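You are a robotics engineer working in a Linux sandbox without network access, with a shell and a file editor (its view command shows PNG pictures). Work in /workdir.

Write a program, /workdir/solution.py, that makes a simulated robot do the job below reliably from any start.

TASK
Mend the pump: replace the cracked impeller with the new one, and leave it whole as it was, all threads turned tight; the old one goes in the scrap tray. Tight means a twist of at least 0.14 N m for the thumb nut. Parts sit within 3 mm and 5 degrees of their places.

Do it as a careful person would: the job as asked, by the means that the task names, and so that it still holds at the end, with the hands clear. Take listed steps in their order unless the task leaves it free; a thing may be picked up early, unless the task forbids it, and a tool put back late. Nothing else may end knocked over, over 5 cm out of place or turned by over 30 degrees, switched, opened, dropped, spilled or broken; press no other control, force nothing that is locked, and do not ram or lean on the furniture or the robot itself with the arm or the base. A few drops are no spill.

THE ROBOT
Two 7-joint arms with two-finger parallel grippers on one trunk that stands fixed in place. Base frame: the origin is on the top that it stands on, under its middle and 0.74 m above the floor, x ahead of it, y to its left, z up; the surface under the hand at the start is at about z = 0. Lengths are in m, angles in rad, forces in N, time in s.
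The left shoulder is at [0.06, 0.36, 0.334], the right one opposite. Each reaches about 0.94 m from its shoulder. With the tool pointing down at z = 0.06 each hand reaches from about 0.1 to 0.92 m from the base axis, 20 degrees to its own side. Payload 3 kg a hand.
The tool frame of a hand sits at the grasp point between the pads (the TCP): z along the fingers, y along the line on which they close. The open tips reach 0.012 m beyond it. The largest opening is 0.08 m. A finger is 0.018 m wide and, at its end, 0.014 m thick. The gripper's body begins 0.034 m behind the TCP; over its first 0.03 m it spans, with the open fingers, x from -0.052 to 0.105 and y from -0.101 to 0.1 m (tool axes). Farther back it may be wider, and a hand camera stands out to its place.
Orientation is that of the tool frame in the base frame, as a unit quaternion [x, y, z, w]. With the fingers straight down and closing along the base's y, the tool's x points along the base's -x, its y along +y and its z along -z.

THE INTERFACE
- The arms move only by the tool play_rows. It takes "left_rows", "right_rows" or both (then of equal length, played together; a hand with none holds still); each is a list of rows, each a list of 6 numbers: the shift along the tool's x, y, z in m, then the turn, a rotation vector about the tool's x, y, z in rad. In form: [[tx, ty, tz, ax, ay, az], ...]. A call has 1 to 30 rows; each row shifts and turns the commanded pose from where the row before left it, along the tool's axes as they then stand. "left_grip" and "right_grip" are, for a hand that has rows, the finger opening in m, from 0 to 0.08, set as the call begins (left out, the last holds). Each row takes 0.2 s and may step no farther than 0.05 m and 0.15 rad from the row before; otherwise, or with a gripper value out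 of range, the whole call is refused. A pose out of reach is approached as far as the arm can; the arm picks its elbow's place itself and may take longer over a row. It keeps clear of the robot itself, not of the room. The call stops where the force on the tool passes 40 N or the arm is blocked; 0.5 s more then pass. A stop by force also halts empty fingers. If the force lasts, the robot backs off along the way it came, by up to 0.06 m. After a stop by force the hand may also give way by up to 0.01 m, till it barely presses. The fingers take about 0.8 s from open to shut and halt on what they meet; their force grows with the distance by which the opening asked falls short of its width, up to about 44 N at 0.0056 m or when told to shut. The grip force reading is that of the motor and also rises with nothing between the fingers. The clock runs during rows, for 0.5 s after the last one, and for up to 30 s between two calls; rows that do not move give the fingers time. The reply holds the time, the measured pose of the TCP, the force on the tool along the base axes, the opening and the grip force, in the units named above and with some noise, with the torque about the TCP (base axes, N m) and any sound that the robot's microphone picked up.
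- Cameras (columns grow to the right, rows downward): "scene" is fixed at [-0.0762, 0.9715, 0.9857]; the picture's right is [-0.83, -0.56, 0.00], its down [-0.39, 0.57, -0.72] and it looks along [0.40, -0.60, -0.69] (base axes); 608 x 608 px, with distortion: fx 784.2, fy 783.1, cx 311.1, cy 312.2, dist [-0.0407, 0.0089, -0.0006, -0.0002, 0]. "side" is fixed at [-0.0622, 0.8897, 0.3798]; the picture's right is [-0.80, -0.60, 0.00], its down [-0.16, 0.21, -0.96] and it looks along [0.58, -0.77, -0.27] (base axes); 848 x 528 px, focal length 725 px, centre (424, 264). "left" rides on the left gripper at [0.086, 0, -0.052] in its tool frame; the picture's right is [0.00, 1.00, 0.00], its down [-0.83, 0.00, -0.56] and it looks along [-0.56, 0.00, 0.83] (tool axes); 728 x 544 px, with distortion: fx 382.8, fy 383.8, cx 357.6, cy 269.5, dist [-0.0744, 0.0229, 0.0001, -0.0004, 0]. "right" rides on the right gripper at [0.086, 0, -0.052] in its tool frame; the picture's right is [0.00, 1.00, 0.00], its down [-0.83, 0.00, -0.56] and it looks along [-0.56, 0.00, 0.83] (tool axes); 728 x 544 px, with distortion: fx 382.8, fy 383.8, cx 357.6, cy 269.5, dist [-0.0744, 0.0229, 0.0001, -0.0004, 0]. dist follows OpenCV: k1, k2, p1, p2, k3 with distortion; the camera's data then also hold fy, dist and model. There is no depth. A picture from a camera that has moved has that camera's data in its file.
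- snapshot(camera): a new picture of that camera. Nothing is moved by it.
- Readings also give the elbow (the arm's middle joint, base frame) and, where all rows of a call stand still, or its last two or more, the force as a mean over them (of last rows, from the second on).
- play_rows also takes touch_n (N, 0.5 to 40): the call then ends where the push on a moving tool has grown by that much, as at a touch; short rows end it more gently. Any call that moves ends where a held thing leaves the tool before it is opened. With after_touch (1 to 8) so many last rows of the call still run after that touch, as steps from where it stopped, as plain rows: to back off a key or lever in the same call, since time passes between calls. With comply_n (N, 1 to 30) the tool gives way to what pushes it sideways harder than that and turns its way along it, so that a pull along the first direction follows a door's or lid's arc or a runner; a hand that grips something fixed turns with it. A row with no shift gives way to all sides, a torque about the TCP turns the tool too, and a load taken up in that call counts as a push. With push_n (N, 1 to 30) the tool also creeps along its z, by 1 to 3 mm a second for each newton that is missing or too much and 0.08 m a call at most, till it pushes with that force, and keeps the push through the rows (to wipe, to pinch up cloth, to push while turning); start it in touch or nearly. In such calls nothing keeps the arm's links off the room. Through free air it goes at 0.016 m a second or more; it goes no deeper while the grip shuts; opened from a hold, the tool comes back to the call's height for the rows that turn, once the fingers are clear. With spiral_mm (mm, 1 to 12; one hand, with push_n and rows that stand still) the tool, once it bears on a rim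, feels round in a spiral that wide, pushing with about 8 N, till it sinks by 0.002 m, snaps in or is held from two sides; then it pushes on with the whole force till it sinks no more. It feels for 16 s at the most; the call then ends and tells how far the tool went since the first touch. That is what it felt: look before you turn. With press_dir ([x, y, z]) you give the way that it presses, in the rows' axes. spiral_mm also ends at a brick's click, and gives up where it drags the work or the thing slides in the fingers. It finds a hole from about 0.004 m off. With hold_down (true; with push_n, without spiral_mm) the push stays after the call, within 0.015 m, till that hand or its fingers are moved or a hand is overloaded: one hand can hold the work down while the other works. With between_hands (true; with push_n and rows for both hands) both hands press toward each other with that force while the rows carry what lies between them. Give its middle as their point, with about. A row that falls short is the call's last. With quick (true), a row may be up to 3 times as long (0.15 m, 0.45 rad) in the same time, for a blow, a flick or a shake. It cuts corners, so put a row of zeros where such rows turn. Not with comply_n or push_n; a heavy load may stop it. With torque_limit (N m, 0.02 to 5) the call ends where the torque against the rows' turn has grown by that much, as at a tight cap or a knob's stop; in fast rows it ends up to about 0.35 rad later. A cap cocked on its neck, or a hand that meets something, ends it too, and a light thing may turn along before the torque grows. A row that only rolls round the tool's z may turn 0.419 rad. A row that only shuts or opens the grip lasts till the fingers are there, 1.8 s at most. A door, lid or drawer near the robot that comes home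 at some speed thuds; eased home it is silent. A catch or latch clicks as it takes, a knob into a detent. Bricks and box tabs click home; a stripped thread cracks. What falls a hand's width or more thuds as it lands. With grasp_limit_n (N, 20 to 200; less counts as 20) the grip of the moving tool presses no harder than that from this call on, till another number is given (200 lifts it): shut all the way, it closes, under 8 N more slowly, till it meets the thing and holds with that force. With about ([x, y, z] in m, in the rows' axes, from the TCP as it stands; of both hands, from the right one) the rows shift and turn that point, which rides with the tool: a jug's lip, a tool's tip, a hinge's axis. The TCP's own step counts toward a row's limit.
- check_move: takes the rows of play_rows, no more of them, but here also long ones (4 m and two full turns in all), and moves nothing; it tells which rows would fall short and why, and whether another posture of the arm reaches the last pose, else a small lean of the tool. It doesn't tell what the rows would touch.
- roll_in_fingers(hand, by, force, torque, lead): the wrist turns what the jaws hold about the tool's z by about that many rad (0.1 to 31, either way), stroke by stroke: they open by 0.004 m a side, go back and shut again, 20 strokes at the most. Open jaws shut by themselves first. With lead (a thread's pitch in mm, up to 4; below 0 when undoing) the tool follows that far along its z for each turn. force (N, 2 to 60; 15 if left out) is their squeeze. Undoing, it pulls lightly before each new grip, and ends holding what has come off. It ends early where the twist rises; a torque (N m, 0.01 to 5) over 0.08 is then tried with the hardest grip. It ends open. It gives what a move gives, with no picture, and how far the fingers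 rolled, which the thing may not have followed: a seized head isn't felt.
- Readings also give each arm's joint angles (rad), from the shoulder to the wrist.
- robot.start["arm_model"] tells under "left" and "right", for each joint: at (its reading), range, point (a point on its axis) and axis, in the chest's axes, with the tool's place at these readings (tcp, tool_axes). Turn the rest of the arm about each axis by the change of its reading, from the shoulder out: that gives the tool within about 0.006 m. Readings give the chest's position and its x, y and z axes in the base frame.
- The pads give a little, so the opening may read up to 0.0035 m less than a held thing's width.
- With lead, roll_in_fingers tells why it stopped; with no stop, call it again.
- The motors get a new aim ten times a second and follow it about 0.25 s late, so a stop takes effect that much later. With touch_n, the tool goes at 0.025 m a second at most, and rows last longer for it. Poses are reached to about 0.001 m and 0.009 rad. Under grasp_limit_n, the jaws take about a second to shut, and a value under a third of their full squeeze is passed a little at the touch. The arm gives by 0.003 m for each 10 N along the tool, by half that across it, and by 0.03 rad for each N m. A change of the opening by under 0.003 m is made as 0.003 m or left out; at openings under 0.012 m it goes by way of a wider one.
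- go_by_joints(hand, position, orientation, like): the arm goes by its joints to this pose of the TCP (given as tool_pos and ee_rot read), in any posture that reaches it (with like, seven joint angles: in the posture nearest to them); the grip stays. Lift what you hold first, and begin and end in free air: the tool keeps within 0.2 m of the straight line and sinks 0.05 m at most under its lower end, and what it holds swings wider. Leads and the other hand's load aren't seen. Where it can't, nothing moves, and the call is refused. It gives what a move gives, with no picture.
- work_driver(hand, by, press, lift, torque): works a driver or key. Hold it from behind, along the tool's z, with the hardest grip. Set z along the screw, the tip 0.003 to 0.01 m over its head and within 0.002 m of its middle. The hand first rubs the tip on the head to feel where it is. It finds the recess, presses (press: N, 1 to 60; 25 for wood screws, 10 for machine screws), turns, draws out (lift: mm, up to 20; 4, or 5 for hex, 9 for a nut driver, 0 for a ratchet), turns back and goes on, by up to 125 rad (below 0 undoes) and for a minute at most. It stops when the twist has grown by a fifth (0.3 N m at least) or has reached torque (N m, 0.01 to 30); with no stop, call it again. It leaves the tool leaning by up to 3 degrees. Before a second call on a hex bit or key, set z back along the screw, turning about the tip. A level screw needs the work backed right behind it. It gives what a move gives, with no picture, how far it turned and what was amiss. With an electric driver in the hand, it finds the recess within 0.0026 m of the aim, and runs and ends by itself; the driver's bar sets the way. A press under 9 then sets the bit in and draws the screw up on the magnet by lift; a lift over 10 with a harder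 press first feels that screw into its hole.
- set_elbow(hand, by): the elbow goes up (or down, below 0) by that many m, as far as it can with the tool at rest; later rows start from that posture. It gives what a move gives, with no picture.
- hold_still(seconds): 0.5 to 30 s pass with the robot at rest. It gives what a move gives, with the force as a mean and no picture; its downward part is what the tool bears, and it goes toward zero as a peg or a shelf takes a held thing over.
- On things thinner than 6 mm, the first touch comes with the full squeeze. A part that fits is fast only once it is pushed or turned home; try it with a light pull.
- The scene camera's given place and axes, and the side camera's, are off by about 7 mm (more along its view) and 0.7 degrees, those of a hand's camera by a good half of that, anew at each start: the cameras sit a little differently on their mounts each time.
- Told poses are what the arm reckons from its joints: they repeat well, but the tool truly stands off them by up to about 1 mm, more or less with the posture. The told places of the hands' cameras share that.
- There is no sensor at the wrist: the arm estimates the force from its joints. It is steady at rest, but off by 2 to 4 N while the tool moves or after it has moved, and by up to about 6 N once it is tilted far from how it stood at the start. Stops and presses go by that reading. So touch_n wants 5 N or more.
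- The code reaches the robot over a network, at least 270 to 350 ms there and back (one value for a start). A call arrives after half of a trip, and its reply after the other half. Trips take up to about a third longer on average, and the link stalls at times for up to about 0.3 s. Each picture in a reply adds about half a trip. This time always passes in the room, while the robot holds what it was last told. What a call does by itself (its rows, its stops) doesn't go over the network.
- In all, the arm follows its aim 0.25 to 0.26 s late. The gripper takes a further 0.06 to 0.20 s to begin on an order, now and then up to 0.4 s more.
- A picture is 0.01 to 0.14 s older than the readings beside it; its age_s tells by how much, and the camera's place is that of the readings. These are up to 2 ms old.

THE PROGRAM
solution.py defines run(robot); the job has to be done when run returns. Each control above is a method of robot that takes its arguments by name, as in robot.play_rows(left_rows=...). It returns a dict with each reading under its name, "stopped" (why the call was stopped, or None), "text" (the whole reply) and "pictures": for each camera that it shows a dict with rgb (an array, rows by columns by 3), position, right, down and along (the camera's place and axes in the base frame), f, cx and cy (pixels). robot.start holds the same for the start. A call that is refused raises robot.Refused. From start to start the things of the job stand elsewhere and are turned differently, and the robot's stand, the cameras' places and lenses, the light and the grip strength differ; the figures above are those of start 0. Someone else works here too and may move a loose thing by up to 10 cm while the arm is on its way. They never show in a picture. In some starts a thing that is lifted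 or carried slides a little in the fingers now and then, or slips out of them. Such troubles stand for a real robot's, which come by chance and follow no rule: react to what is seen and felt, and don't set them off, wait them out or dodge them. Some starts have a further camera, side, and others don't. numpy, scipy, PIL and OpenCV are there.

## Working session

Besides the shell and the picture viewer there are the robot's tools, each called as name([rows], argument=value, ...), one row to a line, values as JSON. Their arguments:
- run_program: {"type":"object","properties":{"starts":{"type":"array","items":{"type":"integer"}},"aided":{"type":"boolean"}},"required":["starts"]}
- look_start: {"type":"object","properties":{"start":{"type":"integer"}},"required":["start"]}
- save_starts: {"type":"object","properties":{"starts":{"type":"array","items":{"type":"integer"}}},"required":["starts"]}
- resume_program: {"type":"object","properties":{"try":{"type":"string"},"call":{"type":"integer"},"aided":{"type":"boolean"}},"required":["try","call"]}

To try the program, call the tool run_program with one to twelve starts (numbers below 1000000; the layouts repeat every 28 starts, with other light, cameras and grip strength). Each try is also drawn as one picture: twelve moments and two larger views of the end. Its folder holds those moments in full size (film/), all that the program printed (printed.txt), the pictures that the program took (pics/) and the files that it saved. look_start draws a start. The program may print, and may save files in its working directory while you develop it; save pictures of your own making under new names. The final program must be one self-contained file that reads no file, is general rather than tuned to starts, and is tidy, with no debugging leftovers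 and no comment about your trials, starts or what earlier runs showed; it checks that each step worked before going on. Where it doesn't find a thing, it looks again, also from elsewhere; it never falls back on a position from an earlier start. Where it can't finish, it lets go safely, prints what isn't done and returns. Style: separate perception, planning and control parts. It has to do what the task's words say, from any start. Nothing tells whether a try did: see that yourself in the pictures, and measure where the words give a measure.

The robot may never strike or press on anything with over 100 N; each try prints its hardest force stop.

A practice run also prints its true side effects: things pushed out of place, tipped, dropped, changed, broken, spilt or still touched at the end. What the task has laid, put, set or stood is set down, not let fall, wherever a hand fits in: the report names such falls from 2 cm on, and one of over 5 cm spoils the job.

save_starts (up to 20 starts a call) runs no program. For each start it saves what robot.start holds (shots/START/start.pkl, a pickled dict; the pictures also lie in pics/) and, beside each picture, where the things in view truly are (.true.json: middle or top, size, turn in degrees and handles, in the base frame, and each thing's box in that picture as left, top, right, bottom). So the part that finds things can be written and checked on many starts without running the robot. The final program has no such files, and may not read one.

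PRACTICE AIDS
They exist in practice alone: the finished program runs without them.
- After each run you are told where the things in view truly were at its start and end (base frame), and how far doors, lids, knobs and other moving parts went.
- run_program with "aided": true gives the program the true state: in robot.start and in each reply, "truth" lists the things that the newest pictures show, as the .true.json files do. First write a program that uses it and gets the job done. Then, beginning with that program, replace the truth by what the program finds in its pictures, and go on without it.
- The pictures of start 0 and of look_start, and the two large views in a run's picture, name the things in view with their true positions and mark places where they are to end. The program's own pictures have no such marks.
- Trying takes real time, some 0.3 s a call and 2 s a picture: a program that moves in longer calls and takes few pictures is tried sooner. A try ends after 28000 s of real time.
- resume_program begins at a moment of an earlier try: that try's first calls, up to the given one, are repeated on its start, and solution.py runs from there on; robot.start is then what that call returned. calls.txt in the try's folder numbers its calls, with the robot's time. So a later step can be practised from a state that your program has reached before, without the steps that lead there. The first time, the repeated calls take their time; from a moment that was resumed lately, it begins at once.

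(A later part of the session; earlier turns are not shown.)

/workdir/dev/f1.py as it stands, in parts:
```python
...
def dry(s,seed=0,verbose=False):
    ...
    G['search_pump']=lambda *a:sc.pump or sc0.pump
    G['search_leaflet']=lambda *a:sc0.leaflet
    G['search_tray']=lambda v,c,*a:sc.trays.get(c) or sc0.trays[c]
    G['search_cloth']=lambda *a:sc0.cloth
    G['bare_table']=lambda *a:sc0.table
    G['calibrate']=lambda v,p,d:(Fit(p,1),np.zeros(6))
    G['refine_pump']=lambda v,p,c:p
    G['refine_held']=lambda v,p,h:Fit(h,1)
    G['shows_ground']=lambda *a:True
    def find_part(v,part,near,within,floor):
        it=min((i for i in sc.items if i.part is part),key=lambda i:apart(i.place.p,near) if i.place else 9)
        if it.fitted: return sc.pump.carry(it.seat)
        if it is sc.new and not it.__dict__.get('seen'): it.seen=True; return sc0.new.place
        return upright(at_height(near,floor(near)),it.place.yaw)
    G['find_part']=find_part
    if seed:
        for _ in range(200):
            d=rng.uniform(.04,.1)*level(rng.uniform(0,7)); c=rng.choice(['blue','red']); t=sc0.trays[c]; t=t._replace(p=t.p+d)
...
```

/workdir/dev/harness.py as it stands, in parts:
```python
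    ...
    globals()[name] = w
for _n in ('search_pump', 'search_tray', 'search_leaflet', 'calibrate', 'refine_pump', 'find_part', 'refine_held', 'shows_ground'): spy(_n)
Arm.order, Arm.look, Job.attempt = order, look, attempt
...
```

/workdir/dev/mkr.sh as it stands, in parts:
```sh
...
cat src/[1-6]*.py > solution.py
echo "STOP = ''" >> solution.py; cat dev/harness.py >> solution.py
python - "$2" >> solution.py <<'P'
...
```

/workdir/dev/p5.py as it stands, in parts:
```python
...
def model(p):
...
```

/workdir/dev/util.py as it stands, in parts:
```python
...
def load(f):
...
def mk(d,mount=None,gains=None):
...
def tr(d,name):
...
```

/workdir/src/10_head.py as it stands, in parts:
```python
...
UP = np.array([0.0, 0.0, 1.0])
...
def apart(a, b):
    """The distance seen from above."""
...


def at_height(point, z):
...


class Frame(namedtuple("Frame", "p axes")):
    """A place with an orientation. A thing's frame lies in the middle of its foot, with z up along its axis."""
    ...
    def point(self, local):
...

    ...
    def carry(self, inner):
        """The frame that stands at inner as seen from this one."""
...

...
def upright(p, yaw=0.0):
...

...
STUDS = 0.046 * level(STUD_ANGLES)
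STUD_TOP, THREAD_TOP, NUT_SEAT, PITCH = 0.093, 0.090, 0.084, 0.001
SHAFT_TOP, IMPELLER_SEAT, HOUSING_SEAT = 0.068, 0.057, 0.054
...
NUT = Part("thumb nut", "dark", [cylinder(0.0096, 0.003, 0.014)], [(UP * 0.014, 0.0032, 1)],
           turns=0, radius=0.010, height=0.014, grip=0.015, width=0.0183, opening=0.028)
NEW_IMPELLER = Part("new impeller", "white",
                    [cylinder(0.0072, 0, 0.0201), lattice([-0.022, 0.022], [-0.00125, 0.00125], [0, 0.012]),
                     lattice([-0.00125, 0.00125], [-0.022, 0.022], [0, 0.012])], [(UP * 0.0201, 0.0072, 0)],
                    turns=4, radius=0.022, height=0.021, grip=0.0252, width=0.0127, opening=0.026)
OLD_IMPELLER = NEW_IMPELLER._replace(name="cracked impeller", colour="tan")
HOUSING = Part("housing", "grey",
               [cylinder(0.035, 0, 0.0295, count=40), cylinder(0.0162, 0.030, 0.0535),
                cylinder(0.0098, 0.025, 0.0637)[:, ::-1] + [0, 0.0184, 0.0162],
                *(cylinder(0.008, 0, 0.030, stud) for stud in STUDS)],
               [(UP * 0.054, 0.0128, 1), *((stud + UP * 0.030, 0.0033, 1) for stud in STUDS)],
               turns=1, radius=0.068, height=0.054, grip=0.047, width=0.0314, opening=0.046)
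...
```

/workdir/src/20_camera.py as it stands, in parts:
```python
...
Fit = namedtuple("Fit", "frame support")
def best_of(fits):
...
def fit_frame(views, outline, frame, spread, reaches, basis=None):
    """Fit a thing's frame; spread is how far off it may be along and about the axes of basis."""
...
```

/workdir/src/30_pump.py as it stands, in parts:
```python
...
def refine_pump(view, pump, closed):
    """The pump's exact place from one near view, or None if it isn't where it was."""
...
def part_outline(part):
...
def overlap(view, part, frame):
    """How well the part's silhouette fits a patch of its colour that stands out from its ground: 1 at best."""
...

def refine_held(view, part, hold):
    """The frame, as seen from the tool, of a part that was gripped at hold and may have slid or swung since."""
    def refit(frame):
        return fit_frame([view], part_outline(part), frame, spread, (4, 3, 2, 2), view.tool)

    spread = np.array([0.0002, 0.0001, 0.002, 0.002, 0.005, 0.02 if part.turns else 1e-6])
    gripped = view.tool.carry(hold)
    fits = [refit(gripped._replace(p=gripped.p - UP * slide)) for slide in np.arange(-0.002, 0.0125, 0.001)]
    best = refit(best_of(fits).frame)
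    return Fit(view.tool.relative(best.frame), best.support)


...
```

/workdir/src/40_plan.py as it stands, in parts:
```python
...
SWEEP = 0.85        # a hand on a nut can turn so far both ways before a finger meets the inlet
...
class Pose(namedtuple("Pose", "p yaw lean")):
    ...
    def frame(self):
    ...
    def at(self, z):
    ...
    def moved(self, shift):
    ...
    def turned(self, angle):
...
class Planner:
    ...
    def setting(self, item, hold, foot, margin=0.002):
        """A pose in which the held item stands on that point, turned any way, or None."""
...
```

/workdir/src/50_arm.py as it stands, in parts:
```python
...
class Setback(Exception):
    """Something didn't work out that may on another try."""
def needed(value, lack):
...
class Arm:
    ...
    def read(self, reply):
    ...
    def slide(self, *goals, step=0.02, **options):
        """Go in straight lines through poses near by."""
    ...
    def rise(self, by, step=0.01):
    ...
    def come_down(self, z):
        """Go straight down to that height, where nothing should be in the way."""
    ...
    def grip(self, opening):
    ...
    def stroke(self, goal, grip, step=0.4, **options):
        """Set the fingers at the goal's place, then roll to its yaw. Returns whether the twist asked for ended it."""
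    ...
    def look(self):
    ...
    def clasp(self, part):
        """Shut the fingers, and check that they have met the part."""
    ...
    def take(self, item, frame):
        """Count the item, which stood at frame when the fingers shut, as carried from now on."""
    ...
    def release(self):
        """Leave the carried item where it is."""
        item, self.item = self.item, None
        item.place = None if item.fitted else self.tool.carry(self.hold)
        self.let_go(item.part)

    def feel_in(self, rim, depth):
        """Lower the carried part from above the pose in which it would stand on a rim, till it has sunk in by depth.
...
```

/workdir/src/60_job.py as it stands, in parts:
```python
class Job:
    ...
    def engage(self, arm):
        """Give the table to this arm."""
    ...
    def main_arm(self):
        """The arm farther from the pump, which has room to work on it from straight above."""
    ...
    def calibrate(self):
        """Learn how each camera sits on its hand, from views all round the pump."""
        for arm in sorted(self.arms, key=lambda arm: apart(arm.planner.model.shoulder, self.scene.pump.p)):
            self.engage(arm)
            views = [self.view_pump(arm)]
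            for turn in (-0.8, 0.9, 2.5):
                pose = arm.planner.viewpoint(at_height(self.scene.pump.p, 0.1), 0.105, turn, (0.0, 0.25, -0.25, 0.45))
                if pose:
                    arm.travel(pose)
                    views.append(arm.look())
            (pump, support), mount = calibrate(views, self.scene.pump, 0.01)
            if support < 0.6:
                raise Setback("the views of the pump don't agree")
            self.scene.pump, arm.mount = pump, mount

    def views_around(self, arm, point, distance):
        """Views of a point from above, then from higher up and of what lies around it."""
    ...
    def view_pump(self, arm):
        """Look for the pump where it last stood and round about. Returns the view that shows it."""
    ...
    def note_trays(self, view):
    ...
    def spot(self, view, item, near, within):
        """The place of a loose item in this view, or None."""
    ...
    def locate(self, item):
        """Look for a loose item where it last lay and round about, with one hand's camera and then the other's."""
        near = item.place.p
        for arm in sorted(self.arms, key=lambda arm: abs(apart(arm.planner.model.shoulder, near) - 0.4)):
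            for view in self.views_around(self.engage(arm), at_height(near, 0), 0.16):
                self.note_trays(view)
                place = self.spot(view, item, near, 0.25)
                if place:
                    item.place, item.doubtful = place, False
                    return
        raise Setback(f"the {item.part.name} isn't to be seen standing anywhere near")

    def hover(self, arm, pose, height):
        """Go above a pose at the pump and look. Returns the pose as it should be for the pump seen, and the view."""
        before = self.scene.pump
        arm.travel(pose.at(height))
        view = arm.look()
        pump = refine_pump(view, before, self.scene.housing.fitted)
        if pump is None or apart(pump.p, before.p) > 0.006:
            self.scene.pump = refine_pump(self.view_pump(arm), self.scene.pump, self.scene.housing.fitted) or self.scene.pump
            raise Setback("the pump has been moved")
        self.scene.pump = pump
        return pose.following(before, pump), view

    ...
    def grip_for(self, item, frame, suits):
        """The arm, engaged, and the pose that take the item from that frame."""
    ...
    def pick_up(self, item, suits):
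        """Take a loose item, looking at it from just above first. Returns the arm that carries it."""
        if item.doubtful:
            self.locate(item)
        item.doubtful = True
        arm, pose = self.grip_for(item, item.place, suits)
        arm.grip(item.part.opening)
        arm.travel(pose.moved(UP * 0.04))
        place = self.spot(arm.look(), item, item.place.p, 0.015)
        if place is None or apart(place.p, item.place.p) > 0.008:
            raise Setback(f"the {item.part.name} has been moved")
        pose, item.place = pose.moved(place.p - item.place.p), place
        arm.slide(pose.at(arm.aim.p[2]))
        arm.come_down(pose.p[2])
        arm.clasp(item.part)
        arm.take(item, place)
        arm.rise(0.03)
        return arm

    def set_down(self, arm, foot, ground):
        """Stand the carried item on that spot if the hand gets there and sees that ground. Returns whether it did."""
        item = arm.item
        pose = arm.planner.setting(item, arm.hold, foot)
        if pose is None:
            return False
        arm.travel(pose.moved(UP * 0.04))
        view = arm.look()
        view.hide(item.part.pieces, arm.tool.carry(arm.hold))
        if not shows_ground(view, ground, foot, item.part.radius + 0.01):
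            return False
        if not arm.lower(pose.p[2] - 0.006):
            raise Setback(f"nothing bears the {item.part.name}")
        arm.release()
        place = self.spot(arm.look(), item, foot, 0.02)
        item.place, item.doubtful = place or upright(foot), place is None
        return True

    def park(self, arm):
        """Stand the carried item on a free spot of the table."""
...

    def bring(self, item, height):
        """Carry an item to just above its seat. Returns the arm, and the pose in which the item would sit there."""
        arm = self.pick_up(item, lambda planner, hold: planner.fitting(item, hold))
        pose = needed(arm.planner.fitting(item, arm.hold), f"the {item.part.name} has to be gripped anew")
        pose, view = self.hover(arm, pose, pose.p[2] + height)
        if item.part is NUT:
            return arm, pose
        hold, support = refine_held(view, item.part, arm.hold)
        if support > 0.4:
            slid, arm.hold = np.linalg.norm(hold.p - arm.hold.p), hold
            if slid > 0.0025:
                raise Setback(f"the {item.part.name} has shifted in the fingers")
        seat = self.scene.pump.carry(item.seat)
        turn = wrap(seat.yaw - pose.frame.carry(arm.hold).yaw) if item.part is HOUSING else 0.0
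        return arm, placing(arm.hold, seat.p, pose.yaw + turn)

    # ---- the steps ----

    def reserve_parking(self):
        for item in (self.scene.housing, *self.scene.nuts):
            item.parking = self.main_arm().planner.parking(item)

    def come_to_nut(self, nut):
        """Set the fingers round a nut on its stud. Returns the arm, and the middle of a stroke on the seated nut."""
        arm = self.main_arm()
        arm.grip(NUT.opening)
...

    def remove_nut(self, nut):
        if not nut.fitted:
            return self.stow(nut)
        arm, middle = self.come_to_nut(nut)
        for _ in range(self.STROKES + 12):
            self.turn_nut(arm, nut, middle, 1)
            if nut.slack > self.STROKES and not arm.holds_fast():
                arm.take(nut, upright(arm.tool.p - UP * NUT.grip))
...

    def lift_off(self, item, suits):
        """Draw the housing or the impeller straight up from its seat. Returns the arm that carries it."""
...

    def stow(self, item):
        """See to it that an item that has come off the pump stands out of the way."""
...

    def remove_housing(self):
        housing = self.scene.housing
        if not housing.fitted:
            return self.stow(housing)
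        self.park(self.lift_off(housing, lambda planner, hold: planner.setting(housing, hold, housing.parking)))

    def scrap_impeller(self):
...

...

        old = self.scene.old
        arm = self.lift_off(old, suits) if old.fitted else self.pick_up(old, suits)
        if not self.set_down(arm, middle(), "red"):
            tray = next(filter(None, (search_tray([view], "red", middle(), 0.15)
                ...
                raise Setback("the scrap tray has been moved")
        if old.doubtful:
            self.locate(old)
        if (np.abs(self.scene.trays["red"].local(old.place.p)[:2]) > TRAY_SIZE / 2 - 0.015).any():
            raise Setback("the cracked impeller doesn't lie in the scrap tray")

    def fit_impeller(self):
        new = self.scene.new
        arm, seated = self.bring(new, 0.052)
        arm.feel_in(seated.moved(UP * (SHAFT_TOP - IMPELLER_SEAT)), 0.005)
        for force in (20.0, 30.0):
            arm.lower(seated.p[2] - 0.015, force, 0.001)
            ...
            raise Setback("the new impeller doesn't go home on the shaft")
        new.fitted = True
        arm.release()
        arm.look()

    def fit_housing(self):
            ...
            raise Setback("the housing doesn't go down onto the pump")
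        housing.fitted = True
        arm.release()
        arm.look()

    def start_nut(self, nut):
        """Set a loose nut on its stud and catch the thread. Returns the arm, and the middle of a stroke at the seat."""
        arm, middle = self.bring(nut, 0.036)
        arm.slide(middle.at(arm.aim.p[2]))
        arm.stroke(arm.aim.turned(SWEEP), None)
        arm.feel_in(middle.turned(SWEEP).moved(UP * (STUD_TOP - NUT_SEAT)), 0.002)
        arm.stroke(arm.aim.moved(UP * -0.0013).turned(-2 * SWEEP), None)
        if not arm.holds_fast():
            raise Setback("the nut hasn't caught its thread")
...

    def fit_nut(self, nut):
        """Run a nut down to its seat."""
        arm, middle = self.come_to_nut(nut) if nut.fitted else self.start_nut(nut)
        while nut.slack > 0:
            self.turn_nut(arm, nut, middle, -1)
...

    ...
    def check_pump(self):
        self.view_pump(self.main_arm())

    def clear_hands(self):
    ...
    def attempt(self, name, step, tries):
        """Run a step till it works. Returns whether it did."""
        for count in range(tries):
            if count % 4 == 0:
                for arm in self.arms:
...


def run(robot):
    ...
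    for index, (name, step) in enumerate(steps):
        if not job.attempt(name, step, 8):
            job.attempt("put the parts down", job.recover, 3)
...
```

View /workdir/pics/a.png

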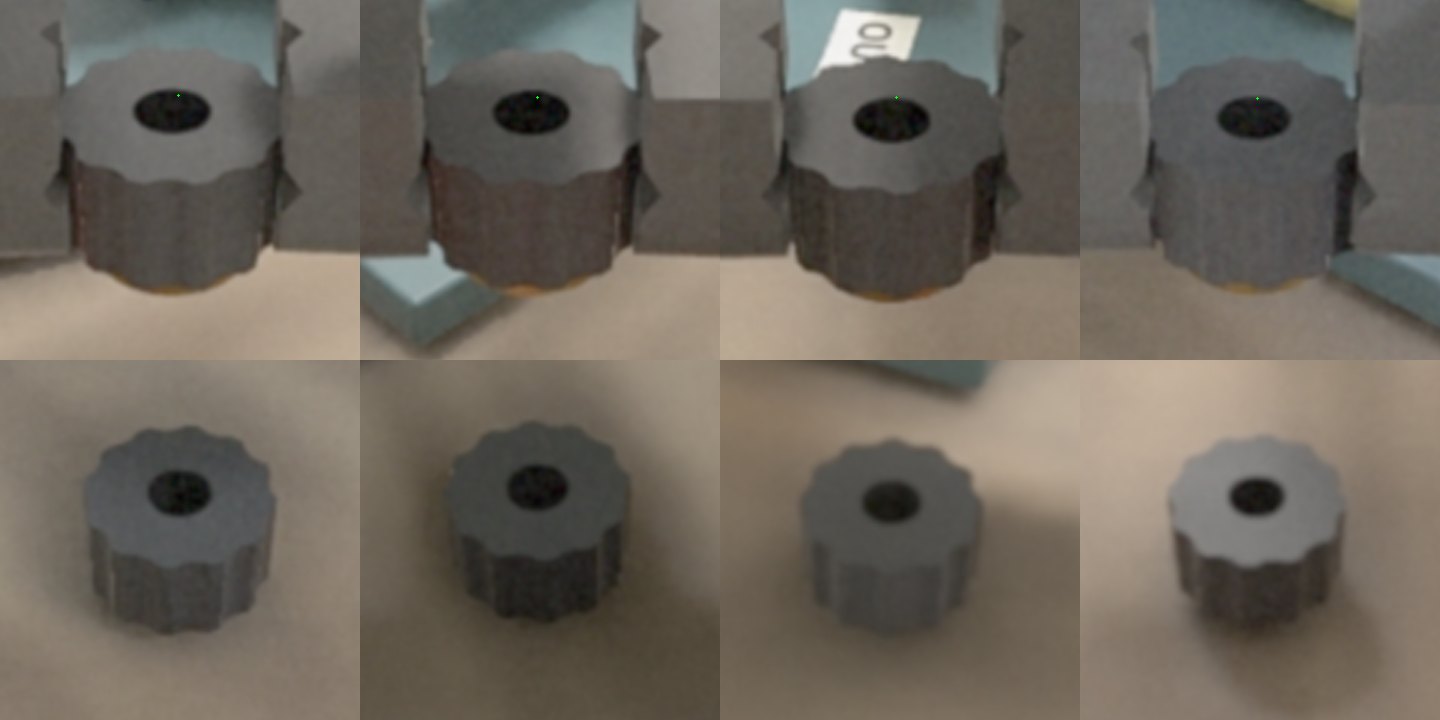

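```bash
cd /workdir && cat > /tmp/a.py <<'E'
import pickle,glob,numpy as np
np.set_printoptions(precision=2,suppress=True,linewidth=250)
free=[];tight=[];pr=[]
for f in sorted(glob.glob('/workdir/runs/02[2-3]*/log.pkl')):
    L=pickle.load(open(f,'rb')); out=[]
    for a,e in zip(L,L[1:]):
        if e['name']!='play_rows' or 'stroke' not in e['stack']: continue
        h=e['hand']
        if e['kw'].get(h+'_grip')!=0: continue
        m=e['r'][h+'_moment'][2]; m0=a['r'][h+'_moment'][2]
        if 'fit_nut' in e['stack']: free.append((m,m0))
        elif 'tighten_nut' in e['stack']:
            (pr if 'torque_limit' in e['kw'] else tight).append((m,m0,a['goal'][1]-e['goal'][1]))
for n,x in (('free',free),('tight',tight),('probe',pr)):
    x=np.array(x); print(n,len(x),'after',np.percentile(x[:,0],[0,1,5,25,50,75,95,99,100]),'before',np.percentile(x[:,1],[0,5,50,95,100]),'diff',np.percentile(x[:,0]-x[:,1],[0,1,5,25,50,75,95,99,100]))
print(np.array(tight)[:,0].reshape(-1,2).T)
print(np.array(pr)[:,0])
E
python /tmp/a.py; python dev/lg.py 023_start8 480 540 'thumb nut' tighten | cut -c1-200 | head -30
```

```text
free 841 after [-0.38 -0.3  -0.2  -0.07  0.01  0.07  0.17  0.24  0.43] before [-0.44 -0.2   0.    0.15  0.32] diff [-0.37 -0.24 -0.16 -0.06  0.01  0.08  0.18  0.26  0.39]
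tight 78 after [-0.1  -0.04  0.03  0.11  0.22  0.35  0.46  0.51  0.53] before [-0.24 -0.17 -0.01  0.19  0.24] diff [-0.11 -0.06  0.03  0.15  0.22  0.33  0.41  0.48  0.5 ]
probe 39 after [-0.36 -0.36 -0.32 -0.17 -0.11 -0.01  0.09  0.11  0.11] before [-0.25 -0.15 -0.02  0.17  0.23] diff [-0.28 -0.27 -0.23 -0.15 -0.1  -0.05  0.05  0.12  0.14]
[[ 0.4   0.15  0.26  0.06  0.19  0.28 -0.02  0.1   0.11  0.12  0.18  0.18  0.27  0.29  0.21  0.16  0.12  0.29  0.35  0.31  0.51  0.46  0.35  0.25  0.1   0.23  0.23  0.12  0.17  0.16  0.06  0.26  0.45  0.42  0.04  0.06  0.37  0.37  0.47]
 [ 0.08  0.33  0.41  0.19  0.12 -0.1   0.    0.06  0.07  0.12  0.42  0.11  0.31  0.35  0.3   0.05  0.13  0.29  0.4   0.41  0.53  0.39  0.31  0.35  0.25  0.1   0.1   0.13  0.09  0.36  0.03  0.37  0.34  0.21  0.01  0.14  0.47  0.18  0.38]]
[ 0.11 -0.15 -0.01 -0.01 -0.1  -0.21 -0.09 -0.06 -0.01 -0.17 -0.17 -0.13 -0.11  0.01 -0.08 -0.17 -0.36 -0.18 -0.1   0.09 -0.05 -0.3  -0.12  0.07 -0.13 -0.09 -0.11 -0.25 -0.15 -0.31 -0.11 -0.05  0.   -0.26 -0.25 -0.36  0.02  0.09  0.1 ]
483 r grip [0.264  0.0365 0.1335] e[-0.5  0.1 -0.8] y-0.15 l0.00 F[-1.2  1.2 -2.1] Mz0.07 op0.0282 T[0.263, 0.037, 0.091] -19 0
484 r J [0.343  0.0511 0.1343] e[ 0.2  0.1 -0.7] y2.80 l0.00 F[-2.1  0.6  0.6] Mz0.13 op0.0282 T[0.341, 0.05, 0.091] -13 0
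485 look come_to_nut>hover T[0.341, 0.05, 0.091] -13 0 T[0.291, 0.111, 0.091] -168 0 T[0.263, 0.037, 0.091] -19 0
486 r come_to_nut [0.3411 0.0488 0.1347] e[ 0.2  0.4 -0.3] y2.79 l0.00 F[-1.7  2.  -0.5] Mz0.05 op0.0282 T[0.341, 0.05, 0.091] -13 0
487 r lower [0.3409 0.0483 0.0992] e[ 0.  -0.1  0.2] y2.79 l0.00 F[-1.3  0.2  0.9] Mz0.11 op0.0282 T[0.341, 0.05, 0.091] -13 0
488 r grip [0.3414 0.049  0.0994] e[0.5 0.6 0.4] y2.79 l0.00 F[1.  3.2 0.8] Mz0.18 op0.0180 T[0.341, 0.049, 0.091] -13 0
489 r stroke [0.341  0.0485 0.0991] e[0.1 0.1 0.1] y3.64 l0.00 F[-2.4  2.  -0.5] Mz0.04 op0.0279 T[0.341, 0.049, 0.091] -13 0
490 r stroke [0.3414 0.0491 0.0993] e[0.5 0.7 0.3] y1.94 l0.00 F[-1.5  2.9  2.5] Mz0.37 op0.0183 T[0.341, 0.049, 0.091] -64 0
491 r stroke [0.3406 0.0485 0.0986] e[-0.3  0.1 -0.4] y3.64 l0.00 F[-1.7  1.7 -1.3] Mz0.12 op0.0282 T[0.341, 0.049, 0.091] -64 0
492 r stroke [0.3412 0.0487 0.0986] e[ 0.3  0.3 -0.4] y1.94 l0.00 F[0.2 2.4 1.2] Mz0.47 op0.0183 T[0.341, 0.049, 0.091] -65 0
493 r stroke [0.3406 0.0481 0.0984] e[-0.3 -0.3 -0.6] y2.79 l0.00 F[-2.2  1.1 -0.2] Mz0.11 op0.0282 T[0.341, 0.049, 0.091] -65 0
494 r stroke [0.3408 0.0485 0.0987] e[0. 0. 0.] y2.39 l0.00 F[-3.2 -0.4  3.1] Mz0.02 op0.0183 STOP T[0.341, 0.049, 0.091] -65 0
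495 r grip [0.3408 0.0484 0.0986] e[ 0.  -0.1 -0.1] y2.71 l0.00 F[-1.3  1.8  0.1] Mz0.09 op0.0285 T[0.341, 0.049, 0.091] -65 0
496 r rise [0.3402 0.0486 0.1338] e[-0.6  0.1  0.1] y2.71 l0.00 F[-1.4  2.3 -2. ] Mz-0.04 op0.0285 T[0.341, 0.049, 0.091] -65 0
497 r grip [0.3403 0.0487 0.1336] e[-0.5  0.2 -0.1] y2.71 l0.00 F[-1.5  2.1 -2.1] Mz-0.03 op0.0285 T[0.341, 0.049, 0.091] -65 0
498 r travel [0.3409 0.0487 0.1486] e[ 0.1  0.2 -0.1] y2.71 l0.00 F[-2.   1.7 -1.5] Mz0.05 op0.0285 T[0.341, 0.049, 0.091] -65 0
499 r J [0.2891 0.1099 0.1486] e[-0.7  0.3 -0.1] y1.74 l0.00 F[-0.7  1.  -0.1] Mz0.05 op0.0285 T[0.291, 0.111, 0.091] -168 0
501 look come_to_nut>hover T[0.341, 0.049, 0.091] -65 0 T[0.291, 0.111, 0.091] -168 0 T[0.263, 0.036, 0.091] -19 0
502 r come_to_nut [0.2911 0.1093 0.1349] e[ 0.2  0.  -0.1] y1.73 l0.00 F[-3.   1.8  0.9] Mz0.00 op0.0285 T[0.291, 0.111, 0.091] -168 0
503 r lower [0.291  0.1093 0.0985] e[ 0.1  0.  -0.5] y1.73 l0.00 F[-1.3  0.3  1.5] Mz0.09 op0.0285 T[0.291, 0.111, 0.091] -168 0
504 r grip [0.291  0.1093 0.0987] e[ 0.1  0.  -0.3] y1.73 l0.00 F[-1.3  0.5  1.8] Mz0.09 op0.0186 T[0.291, 0.111, 0.091] -168 0
505 r stroke [0.2905 0.1095 0.0984] e[-0.4  0.2 -0.6] y2.58 l0.00 F[-1.5  0.7  0.3] Mz0.12 op0.0285 T[0.291, 0.111, 0.091] -168 0
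506 r stroke [0.2904 0.1095 0.0985] e[-0.5  0.2 -0.5] y0.88 l0.00 F[-2.   2.1  0.6] Mz0.37 op0.0186 T[0.291, 0.111, 0.091] 141 0
507 r stroke [0.2913 0.1099 0.0988] e[ 0.4  0.6 -0.2] y2.58 l0.00 F[-2.6  0.9 -0.3] Mz0.01 op0.0285 T[0.291, 0.111, 0.091] 141 0
508 r stroke [0.2905 0.1098 0.0984] e[-0.4  0.5 -0.6] y0.88 l0.00 F[-0.9  2.9  0.9] Mz0.18 op0.0186 T[0.291, 0.111, 0.091] 139 0
509 r stroke [0.2908 0.1092 0.0989] e[-0.1 -0.1 -0.1] y1.73 l0.00 F[-2.6  1.3 -0.5] Mz0.14 op0.0285 T[0.291, 0.111, 0.091] 139 0
510 r stroke [0.2905 0.1094 0.0989] e[0. 0. 0.] y1.33 l0.00 F[-3.2 -0.1  1.7] Mz0.09 op0.0180 STOP T[0.291, 0.111, 0.091] 138 0
511 r grip [0.2905 0.1093 0.0988] e[ 0.  -0.1 -0.1] y1.60 l0.00 F[-1.   1.7  1.1] Mz0.09 op0.0282 T[0.291, 0.111, 0.091] 138 0
512 r rise [0.2903 0.1093 0.1341] e[-0.2 -0.1  0.2] y1.60 l0.00 F[-1.3  1.4 -2.3] Mz-0.03 op0.0282 T[0.291, 0.111, 0.091] 138 0
513 r grip [0.2904 0.1095 0.134 ] e[-0.1  0.1  0.1] y1.60 l0.00 F[-1.5  1.4 -2.4] Mz-0.03 op0.0282 T[0.291, 0.111, 0.091] 138 0
```

```bash
cd /workdir && cat > dev/s1.py <<'E'
exec(open('/workdir/dev/util.py').read())
def seat_fit(view,part,frame):
    yaws=np.arange(0,np.pi/2,np.pi/18) if part.turns==4 else [frame.yaw]
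    rough=best_of(Fit(each,overlap(view,part,each)) for each in (upright(frame.p,y) for y in yaws)).frame
    spread=np.array([.001,.001,.001,.01,.01,.05 if part.turns else 1e-6])
    f,s=fit_frame([view],part_outline(part),rough,spread,(6,4,2,2))
    return f,s,overlap(view,part,f)
def one(f):
    d=pickle.load(open(f,'rb'))
    if not d['pump'] or not d['truth'] or d['item'] or 'calibrate' in d['stack'] or 'survey' in d['stack']: return []
    pump=Frame(*d['pump'])
    if apart(d['p'],pump.p)>.12: return []
    d=load(f); v=mk(d); out=[]
    T=lambda n:[np.array(t[0]) for t in tr(d,n)]
    cases=[(HOUSING,pump.carry(upright(UP*HOUSING_SEAT)),'pump housing',.027,.02)]
    if not d['closed']: cases+=[(NEW_IMPELLER,pump.carry(upright(UP*IMPELLER_SEAT)),'new impeller',.0105,.005),(OLD_IMPELLER,pump.carry(upright(UP*IMPELLER_SEAT)),'cracked impeller',.0105,.005)]
    else: cases+=[(NUT,pump.carry(upright(s+UP*z)),'thumb nut',.007,.003) for s in STUDS for z in (NUT_SEAT,THREAD_TOP)]
    for part,fr,name,h,tol in cases:
        if v.at('seen',fr.p[None]+UP*h)[0]<.99: continue
        dist=min([np.linalg.norm(t-fr.p-UP*h) for t in T(name)],default=1)
        g,s,o=seat_fit(v,part,fr)
        out.append((f[14:],d['stack'][-1] if d['stack'][-1]!='views_around' else d['stack'][-2],part.name,'pos' if dist<tol else 'near' if dist<.01 else 'neg',s,o,np.linalg.norm(g.p-fr.p),g.tilt))
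    return out
if __name__=='__main__':
    from multiprocessing import Pool
    with Pool() as p: R=sum(p.map(one,sorted(glob.glob('/workdir/runs/023*/v*.pkl'))+sorted(glob.glob('/workdir/runs/022*/v*.pkl')),4),[])
    pickle.dump(R,open('/tmp/s1.pkl','wb'))
    for k in sorted({(r[2],r[3],r[1]) for r in R}):
        x=np.array([r[4:] for r in R if (r[2],r[3],r[1])==k])
        print(k,len(x),'sum',np.percentile(x[:,0]+x[:,1],[0,5,50,95,100]).round(2),'sup',np.percentile(x[:,0],[0,50,100]).round(2),'d',np.percentile(x[:,2]*1e3,[0,50,100]).round(1),'tilt',np.degrees(x[:,3].max()).round(1))
E
time OMP_NUM_THREADS=1 python dev/s1.py
```

```text
('cracked impeller', 'neg', 'fit_impeller') 15 sum [0.41 0.42 0.58 0.91 0.98] sup [0.41 0.58 0.98] d [0.1 0.3 0.7] tilt 0.1
('cracked impeller', 'pos', 'hover') 22 sum [1.7  1.71 1.78 1.87 1.88] sup [0.84 0.89 0.98] d [0.1 0.3 1.7] tilt 0.1
('housing', 'neg', 'fit_impeller') 15 sum [0.53 0.54 0.67 0.86 0.93] sup [0.13 0.2  0.25] d [0.4 1.1 1.8] tilt 0.4
('housing', 'neg', 'hover') 22 sum [0.43 0.44 0.58 0.87 0.91] sup [0.1  0.18 0.29] d [0.2 0.8 1.4] tilt 0.2
('housing', 'pos', 'fit_housing') 14 sum [1.53 1.55 1.64 1.69 1.73] sup [0.7  0.78 0.85] d [0.2 0.4 1.1] tilt 0.6
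('housing', 'pos', 'hover') 131 sum [1.02 1.25 1.59 1.71 1.73] sup [0.28 0.77 0.9 ] d [0.2 0.6 2.7] tilt 0.6
('housing', 'pos', 'locate') 3 sum [1.36 1.39 1.59 1.61 1.62] sup [0.61 0.8  0.81] d [0.6 1.2 1.3] tilt 0.4
('housing', 'pos', 'view_pump') 13 sum [1.22 1.23 1.32 1.36 1.36] sup [0.5  0.58 0.62] d [0.2 0.5 0.6] tilt 0.3
('new impeller', 'neg', 'hover') 22 sum [0.48 0.49 0.57 0.67 0.77] sup [0.41 0.52 0.79] d [0.1 0.3 1.6] tilt 0.2
('new impeller', 'pos', 'fit_impeller') 15 sum [1.52 1.6  1.72 1.93 1.94] sup [0.76 0.89 0.99] d [0.1 0.4 0.8] tilt 0.1
('thumb nut', 'near', 'hover') 182 sum [0.57 0.65 0.79 0.92 1.43] sup [0.07 0.25 0.81] d [0.  0.4 2.2] tilt 0.1
('thumb nut', 'near', 'locate') 3 sum [0.79 0.79 0.81 0.96 0.97] sup [0.23 0.36 0.48] d [0.2 0.5 0.8] tilt 0.0
('thumb nut', 'near', 'view_pump') 39 sum [1.2  1.24 1.44 1.61 1.63] sup [0.58 0.79 0.92] d [0.5 1.3 2.2] tilt 0.1
('thumb nut', 'neg', 'fit_housing') 80 sum [0.02 0.08 0.31 0.63 0.9 ] sup [0.04 0.14 0.51] d [0.  0.5 1.2] tilt 0.1
('thumb nut', 'neg', 'hover') 194 sum [0.04 0.1  0.35 0.67 0.83] sup [0.01 0.14 0.45] d [0.  0.4 1.2] tilt 0.1
('thumb nut', 'neg', 'locate') 6 sum [0.09 0.1  0.15 0.37 0.43] sup [0.06 0.09 0.26] d [0.1 0.2 0.7] tilt 0.0
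('thumb nut', 'pos', 'hover') 180 sum [1.09 1.22 1.43 1.74 1.82] sup [0.41 0.77 0.96] d [0.  0.5 2.7] tilt 0.2
('thumb nut', 'pos', 'locate') 3 sum [1.43 1.43 1.44 1.46 1.46] sup [0.64 0.8  0.8 ] d [0.8 1.  1.2] tilt 0.1
('thumb nut', 'pos', 'view_pump') 39 sum [1.31 1.36 1.52 1.67 1.76] sup [0.64 0.87 0.94] d [0.  0.4 1. ] tilt 0.1
real	0m16.544s
user	0m29.290s
sys	0m2.319s
```

```bash
cd /workdir && python - <<'E'
def sub(f,a,b):
    s=open(f).read(); assert s.count(a)==1,(f,a,s.count(a)); open(f,'w').write(s.replace(a,b))
sub('src/30_pump.py','''def refine_held(view, part, hold):''','''def shows_part(view, part, frame):
    """Whether the part stands at that frame. An impeller may be turned any way."""
    yaws = np.arange(9) * np.pi / 18 if part.turns > 1 else [frame.yaw]
    rough = max((upright(frame.p, yaw) for yaw in yaws), key=partial(overlap, view, part))
    spread = np.array([0.001, 0.001, 0.001, 0.01, 0.01, 0.05 if part.turns else 1e-6])
    frame, support = fit_frame([view], part_outline(part), rough, spread, (6, 4, 2, 2))
    return support + overlap(view, part, frame) > 1.15


def refine_held(view, part, hold):''')
J='src/60_job.py'
sub(J,'''        """Look for a loose item where it last lay and round about, with one hand's camera and then the other's."""
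        near = item.place.p
        for arm in sorted(self.arms, key=lambda arm: abs(apart(arm.planner.model.shoulder, near) - 0.4)):
            for view in self.views_around(self.engage(arm), at_height(near, 0), 0.16):
                self.note_trays(view)
                place = self.spot(view, item, near, 0.25)
''','''        """If it is in doubt where a loose item is, look where it last lay and round about, with one hand's camera
        and then the other's. One that was lost over its stud or shaft may have fallen back onto it."""
        if item.fitted or not item.doubtful:
            return
        near, perch = item.place.p, self.scene.pump.carry(item.seat)
        if item.part is NUT:
            perch = perch._replace(p=at_height(perch.p, THREAD_TOP))
        for arm in sorted(self.arms, key=lambda arm: abs(apart(arm.planner.model.shoulder, near) - 0.4)):
            if apart(near, perch.p) < 0.03 and shows_part(self.view_pump(self.engage(arm)), item.part, perch):
                item.fitted, item.place, item.slack = True, None, self.STROKES
                return
            for view in self.views_around(self.engage(arm), at_height(near, 0), 0.16):
                self.note_trays(view)
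                place = self.spot(view, item, near, 0.25)
''')
sub(J,'''        if item.doubtful:
            self.locate(item)
        item.doubtful = True
''','''        item.doubtful = True
''')
sub(J,'''    def set_down(self, arm, foot, ground):''','''    def take_hold(self, item, suits):
        """Grip the housing or the impeller where it sits on the pump. Returns the arm that holds it."""
        arm, pose = self.grip_for(item, self.scene.pump.carry(item.seat), suits)
        arm.grip(item.part.opening)
        pose, _ = self.hover(arm, pose, 0.14)
        arm.slide(pose.at(arm.aim.p[2]))
        arm.come_down(pose.p[2])
        arm.clasp(item.part)
        arm.take(item, self.scene.pump.carry(item.seat))
        return arm

    def lift_off(self, item, suits):
        """Draw the housing or the impeller straight up from its seat. Returns the arm that carries it."""
        arm = self.take_hold(item, suits)
        arm.rise(0.014, step=0.001)
        arm.rise(0.034, step=0.003)
        return arm

    def set_down(self, arm, foot, ground):''')
s=open(J).read()
a=s.index('    def lift_off(self, item, suits):',s.index('def remove_nut')); b=s.index('    def remove_housing')
s=s[:a]+s[b:]; open(J,'w').write(s)
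sub(J,'''    # ---- the steps ----
''','''    def insert(self, item, rim, depth):
        """Start the housing or the impeller down over its studs or shaft, which end at rim, unless it is on them.
        Returns the arm that holds it, and the pose in which it would be seated."""
        self.locate(item)
        if item.fitted:
            arm = self.take_hold(item, lambda planner, hold: True)
            return arm, arm.aim
        arm, seated = self.bring(item, rim - item.seat.p[2] + item.clearance)
        arm.feel_in(seated.moved(UP * (rim - item.seat.p[2])), depth)
        return arm, seated

    def leave_seated(self, arm):
        """Let go of the item in its seat, and see that it stays there."""
        item = arm.item
        arm.release()
        if not shows_part(arm.look(), item.part, self.scene.pump.carry(item.seat)):
            raise Setback(f"the {item.part.name} doesn't sit in its place")
        item.fitted, item.place = True, None

    # ---- the steps ----
'''.replace("rim - item.seat.p[2] + item.clearance","rim - item.seat.p[2] + (0.017 if item.part is HOUSING else 0.041)"))
sub(J,'''        if not nut.fitted:
            return self.stow(nut)
''','''        self.locate(nut)
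        if not nut.fitted:
            return
''')
sub(J,'''        if not housing.fitted:
            return self.stow(housing)
        self.park(self.lift_off(housing, lambda planner, hold: planner.setting(housing, hold, housing.parking)))
''','''        self.locate(housing)
        if housing.fitted:
            self.park(self.lift_off(housing, lambda planner, hold: planner.setting(housing, hold, housing.parking)))
        elif apart(housing.place.p, self.scene.pump.p) < 0.11:
            self.park(self.pick_up(housing, lambda planner, hold: True))
''')
sub(J,'''        old = self.scene.old
        arm =''','''        old = self.scene.old
        self.locate(old)
        arm =''')
sub(J,'''        if old.doubtful:
            self.locate(old)
''','''        self.locate(old)
''')
sub(J,'''        new = self.scene.new
        arm, seated = self.bring(new, 0.052)
        arm.feel_in(seated.moved(UP * (SHAFT_TOP - IMPELLER_SEAT)), 0.005)
''','''        arm, seated = self.insert(self.scene.new, SHAFT_TOP, 0.005)
''')
sub(J,'''        new.fitted = True
        arm.release()
        arm.look()
''','''        self.leave_seated(arm)
''')
sub(J,'''        housing = self.scene.housing
        arm, seated = self.bring(housing, 0.056)
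        arm.feel_in(seated.moved(UP * (STUD_TOP - HOUSING_SEAT)), 0.006)
''','''        arm, seated = self.insert(self.scene.housing, STUD_TOP, 0.006)
''')
sub(J,'''        housing.fitted = True
        arm.release()
        arm.look()
''','''        self.leave_seated(arm)
''')
sub(J,'''        """Set a loose nut on its stud and catch the thread. Returns the arm, and the middle of a stroke at the seat."""
        arm, middle = self.bring(nut, 0.036)
        arm.slide(middle.at(arm.aim.p[2]))
        arm.stroke(arm.aim.turned(SWEEP), None)
        arm.feel_in(middle.turned(SWEEP).moved(UP * (STUD_TOP - NUT_SEAT)), 0.002)
        arm.stroke(arm.aim.moved(UP * -0.0013).turned(-2 * SWEEP), None)
''','''        """Set a nut on its stud and catch the thread. Returns the arm, and the middle of a stroke at the seat."""
        if nut.fitted:
            arm, middle = self.come_to_nut(nut)
            arm.take(nut, upright(arm.tool.p - UP * NUT.grip))
            arm.stroke(arm.aim.turned(SWEEP), None)
        else:
            arm, middle = self.bring(nut, 0.036)
            arm.slide(middle.at(arm.aim.p[2]))
            arm.stroke(arm.aim.turned(SWEEP), None)
            arm.feel_in(middle.turned(SWEEP).moved(UP * (STUD_TOP - NUT_SEAT)), 0.002)
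        arm.stroke(arm.aim.moved(UP * -0.0013).turned(-2 * SWEEP), None)
''')
sub(J,'''        arm, middle = self.come_to_nut(nut) if nut.fitted else self.start_nut(nut)
''','''        self.locate(nut)
        arm, middle = self.come_to_nut(nut) if nut.slack < self.STROKES else self.start_nut(nut)
''')
sub(J,'''        self.view_pump(self.main_arm())
''','''        view = self.view_pump(self.main_arm())
        pump = needed(refine_pump(view, self.scene.pump, True), "the pump isn't to be made out")
        for item in (self.scene.housing, *self.scene.nuts):
            if not shows_part(view, item.part, pump.carry(item.seat)):
                raise Setback(f"the {item.part.name} isn't to be seen in its place")
''')
sub('src/50_arm.py','''        item.place = None if item.fitted else self.tool.carry(self.hold)
''','''        item.place = self.tool.carry(self.hold)
''')
E
grep -n "view_pump" -A8 src/60_job.py | sed -n 12,24p
```

```text
77-        """Look for the pump where it last stood and round about. Returns the view that shows it."""
78-        for view in self.views_around(arm, at_height(self.scene.pump.p, 0.1), 0.12):
79-            pump = search_pump([view], self.scene.pump.p, 0.15)
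80-            if pump:
81-                self.scene.pump = pump
82-                return view
83-        raise Setback("the pump isn't to be seen")
84-
--
105:            if apart(near, perch.p) < 0.03 and shows_part(self.view_pump(self.engage(arm)), item.part, perch):
106-                item.fitted, item.place, item.slack = True, None, self.STROKES
107-                return
108-            for view in self.views_around(self.engage(arm), at_height(near, 0), 0.16):
```

```bash
cd /workdir && python - <<'E'
def sub(f,a,b):
    s=open(f).read(); assert s.count(a)==1,(f,a,s.count(a)); open(f,'w').write(s.replace(a,b))
J='src/60_job.py'
sub(J,'''                self.scene.pump = pump
                return view
''','''                self.scene.pump = refine_pump(view, pump, self.scene.housing.fitted) or pump
                return view
''')
sub(J,'''            self.scene.pump = refine_pump(self.view_pump(arm), self.scene.pump, self.scene.housing.fitted) or self.scene.pump
''','''            self.view_pump(arm)
''')
sub(J,'''        pump = needed(refine_pump(view, self.scene.pump, True), "the pump isn't to be made out")
''','')
sub(J,'item.part, pump.carry(item.seat)):','item.part, self.scene.pump.carry(item.seat)):')
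sub(J,'''        near, perch = item.place.p, self.scene.pump.carry(item.seat)
        if item.part is NUT:
            perch = perch._replace(p=at_height(perch.p, THREAD_TOP))
        for arm in sorted(self.arms, key=lambda arm: abs(apart(arm.planner.model.shoulder, near) - 0.4)):
            if apart(near, perch.p) < 0.03 and shows_part(self.view_pump(self.engage(arm)), item.part, perch):
                item.fitted, item.place, item.slack = True, None, self.STROKES
                return
''','''        near = item.place.p
        if apart(near, self.scene.pump.point(item.seat.p)) < 0.03:
            view, perch = self.view_pump(self.main_arm()), self.scene.pump.carry(item.seat)
            if shows_part(view, item.part, upright(at_height(perch.p, THREAD_TOP)) if item.part is NUT else perch):
                item.fitted, item.place, item.slack = True, None, self.STROKES
                return
        for arm in sorted(self.arms, key=lambda arm: abs(apart(arm.planner.model.shoulder, near) - 0.4)):
''')
sub(J,'def bring(self, item, height):','def bring(self, item):')
sub(J,'self.hover(arm, pose, pose.p[2] + height)','self.hover(arm, pose, max(STUD_TOP + 0.017 + item.part.grip, 0.135))')
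sub(J,'self.bring(item, rim - item.seat.p[2] + (0.017 if item.part is HOUSING else 0.041))','self.bring(item)')
sub(J,'self.bring(nut, 0.036)','self.bring(nut)')
sub(J,'job.attempt(name, step, 8)','job.attempt(name, step, 10)')
sub(J,'count % 4 == 0','count % 5 == 0')
sub('dev/harness.py',"'refine_held', 'shows_ground')","'refine_held', 'shows_ground', 'shows_part')")
sub('dev/f1.py',"    G['shows_ground']=lambda *a:True\n","    G['shows_ground']=G['shows_part']=lambda *a:True\n")
E
time OMP_NUM_THREADS=1 python dev/f1.py "[0]"
```

```text
 0/0 hR cR nL0.15 hL 16s
 1/0 via2 hL cL nL hL via2 via2 via2 15s
 2/0 via2 hR cR nL0.45 via2 hR via2 37s
 3/0 hR cL nL hR 18s
 4/0 via2 hR via2 cL nL0.35 via2 hR 31s
 5/0 via2 hL cL0.15 nR0.15 hL via2 28s
 6/0 via2 hL cL nL via2 hR via2 via2 16s
 7/0 via2 hL cL0.15 nL hL via2 via2 via2 21s
 8/0 hR cR nL0.15 hR via2 28s
 9/0 via2 hL cL nL via2 hR via2 via2 26s
10/0 via2 hL cL nL0.15 via2 hR via2 via2 via2 via2 19s
11/0 via2 hR cR nL0.70 [fit the new impeller: the new impeller has to be gripped anew] nL via2 hR via2 via2 via2 via2 37s
12/0 via2 hR via2 cL0.15 nL0.45 hL via2 27s
13/0 via2 hL cL nL hL via2 via2 via2 17s
14/0 hR cR nL0.45 via2 hR via2 37s
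15/0 via2 hR via2 cL nL0.15 hL 22s
16/0 via2 hL cL nL hL via2 via2 via2 via2 via2 20s
17/0 via2 [take off thumb nut 3: the hand has no room to turn a nut] [take off thumb nut 3: the hand has no room to turn a nut] [take off thumb nut 3: the hand has no room to turn a nut] [take off thumb nut 3: the hand has no room to turn a nut] FAILED 8s
18/0 via2 hL cL nL0.15 hL via2 14s
19/0 via2 hL via2 cR nL hL via2 via2 via2 19s
20/0 hR cR nL hR via2 via2 25s
21/0 via2 hR cR nL hL via2 via2 24s
22/0 via2 hR cR nR0.15 hL via2 via2 via2 22s
23/0 via2 hR via2 cL nR hR via2 via2 24s
24/0 via2 hL cL0.15 nR0.25 via2 hL via2 16s
25/0 hL cL nL hR 24s
26/0 via2 hR via2 cL0.15 nL0.35 via2 hR via2 via2 via2 25s
27/0 via2 hR via2 cL nR hL via2 22s
real	5m27.659s
user	10m0.781s
sys	0m33.580s
```

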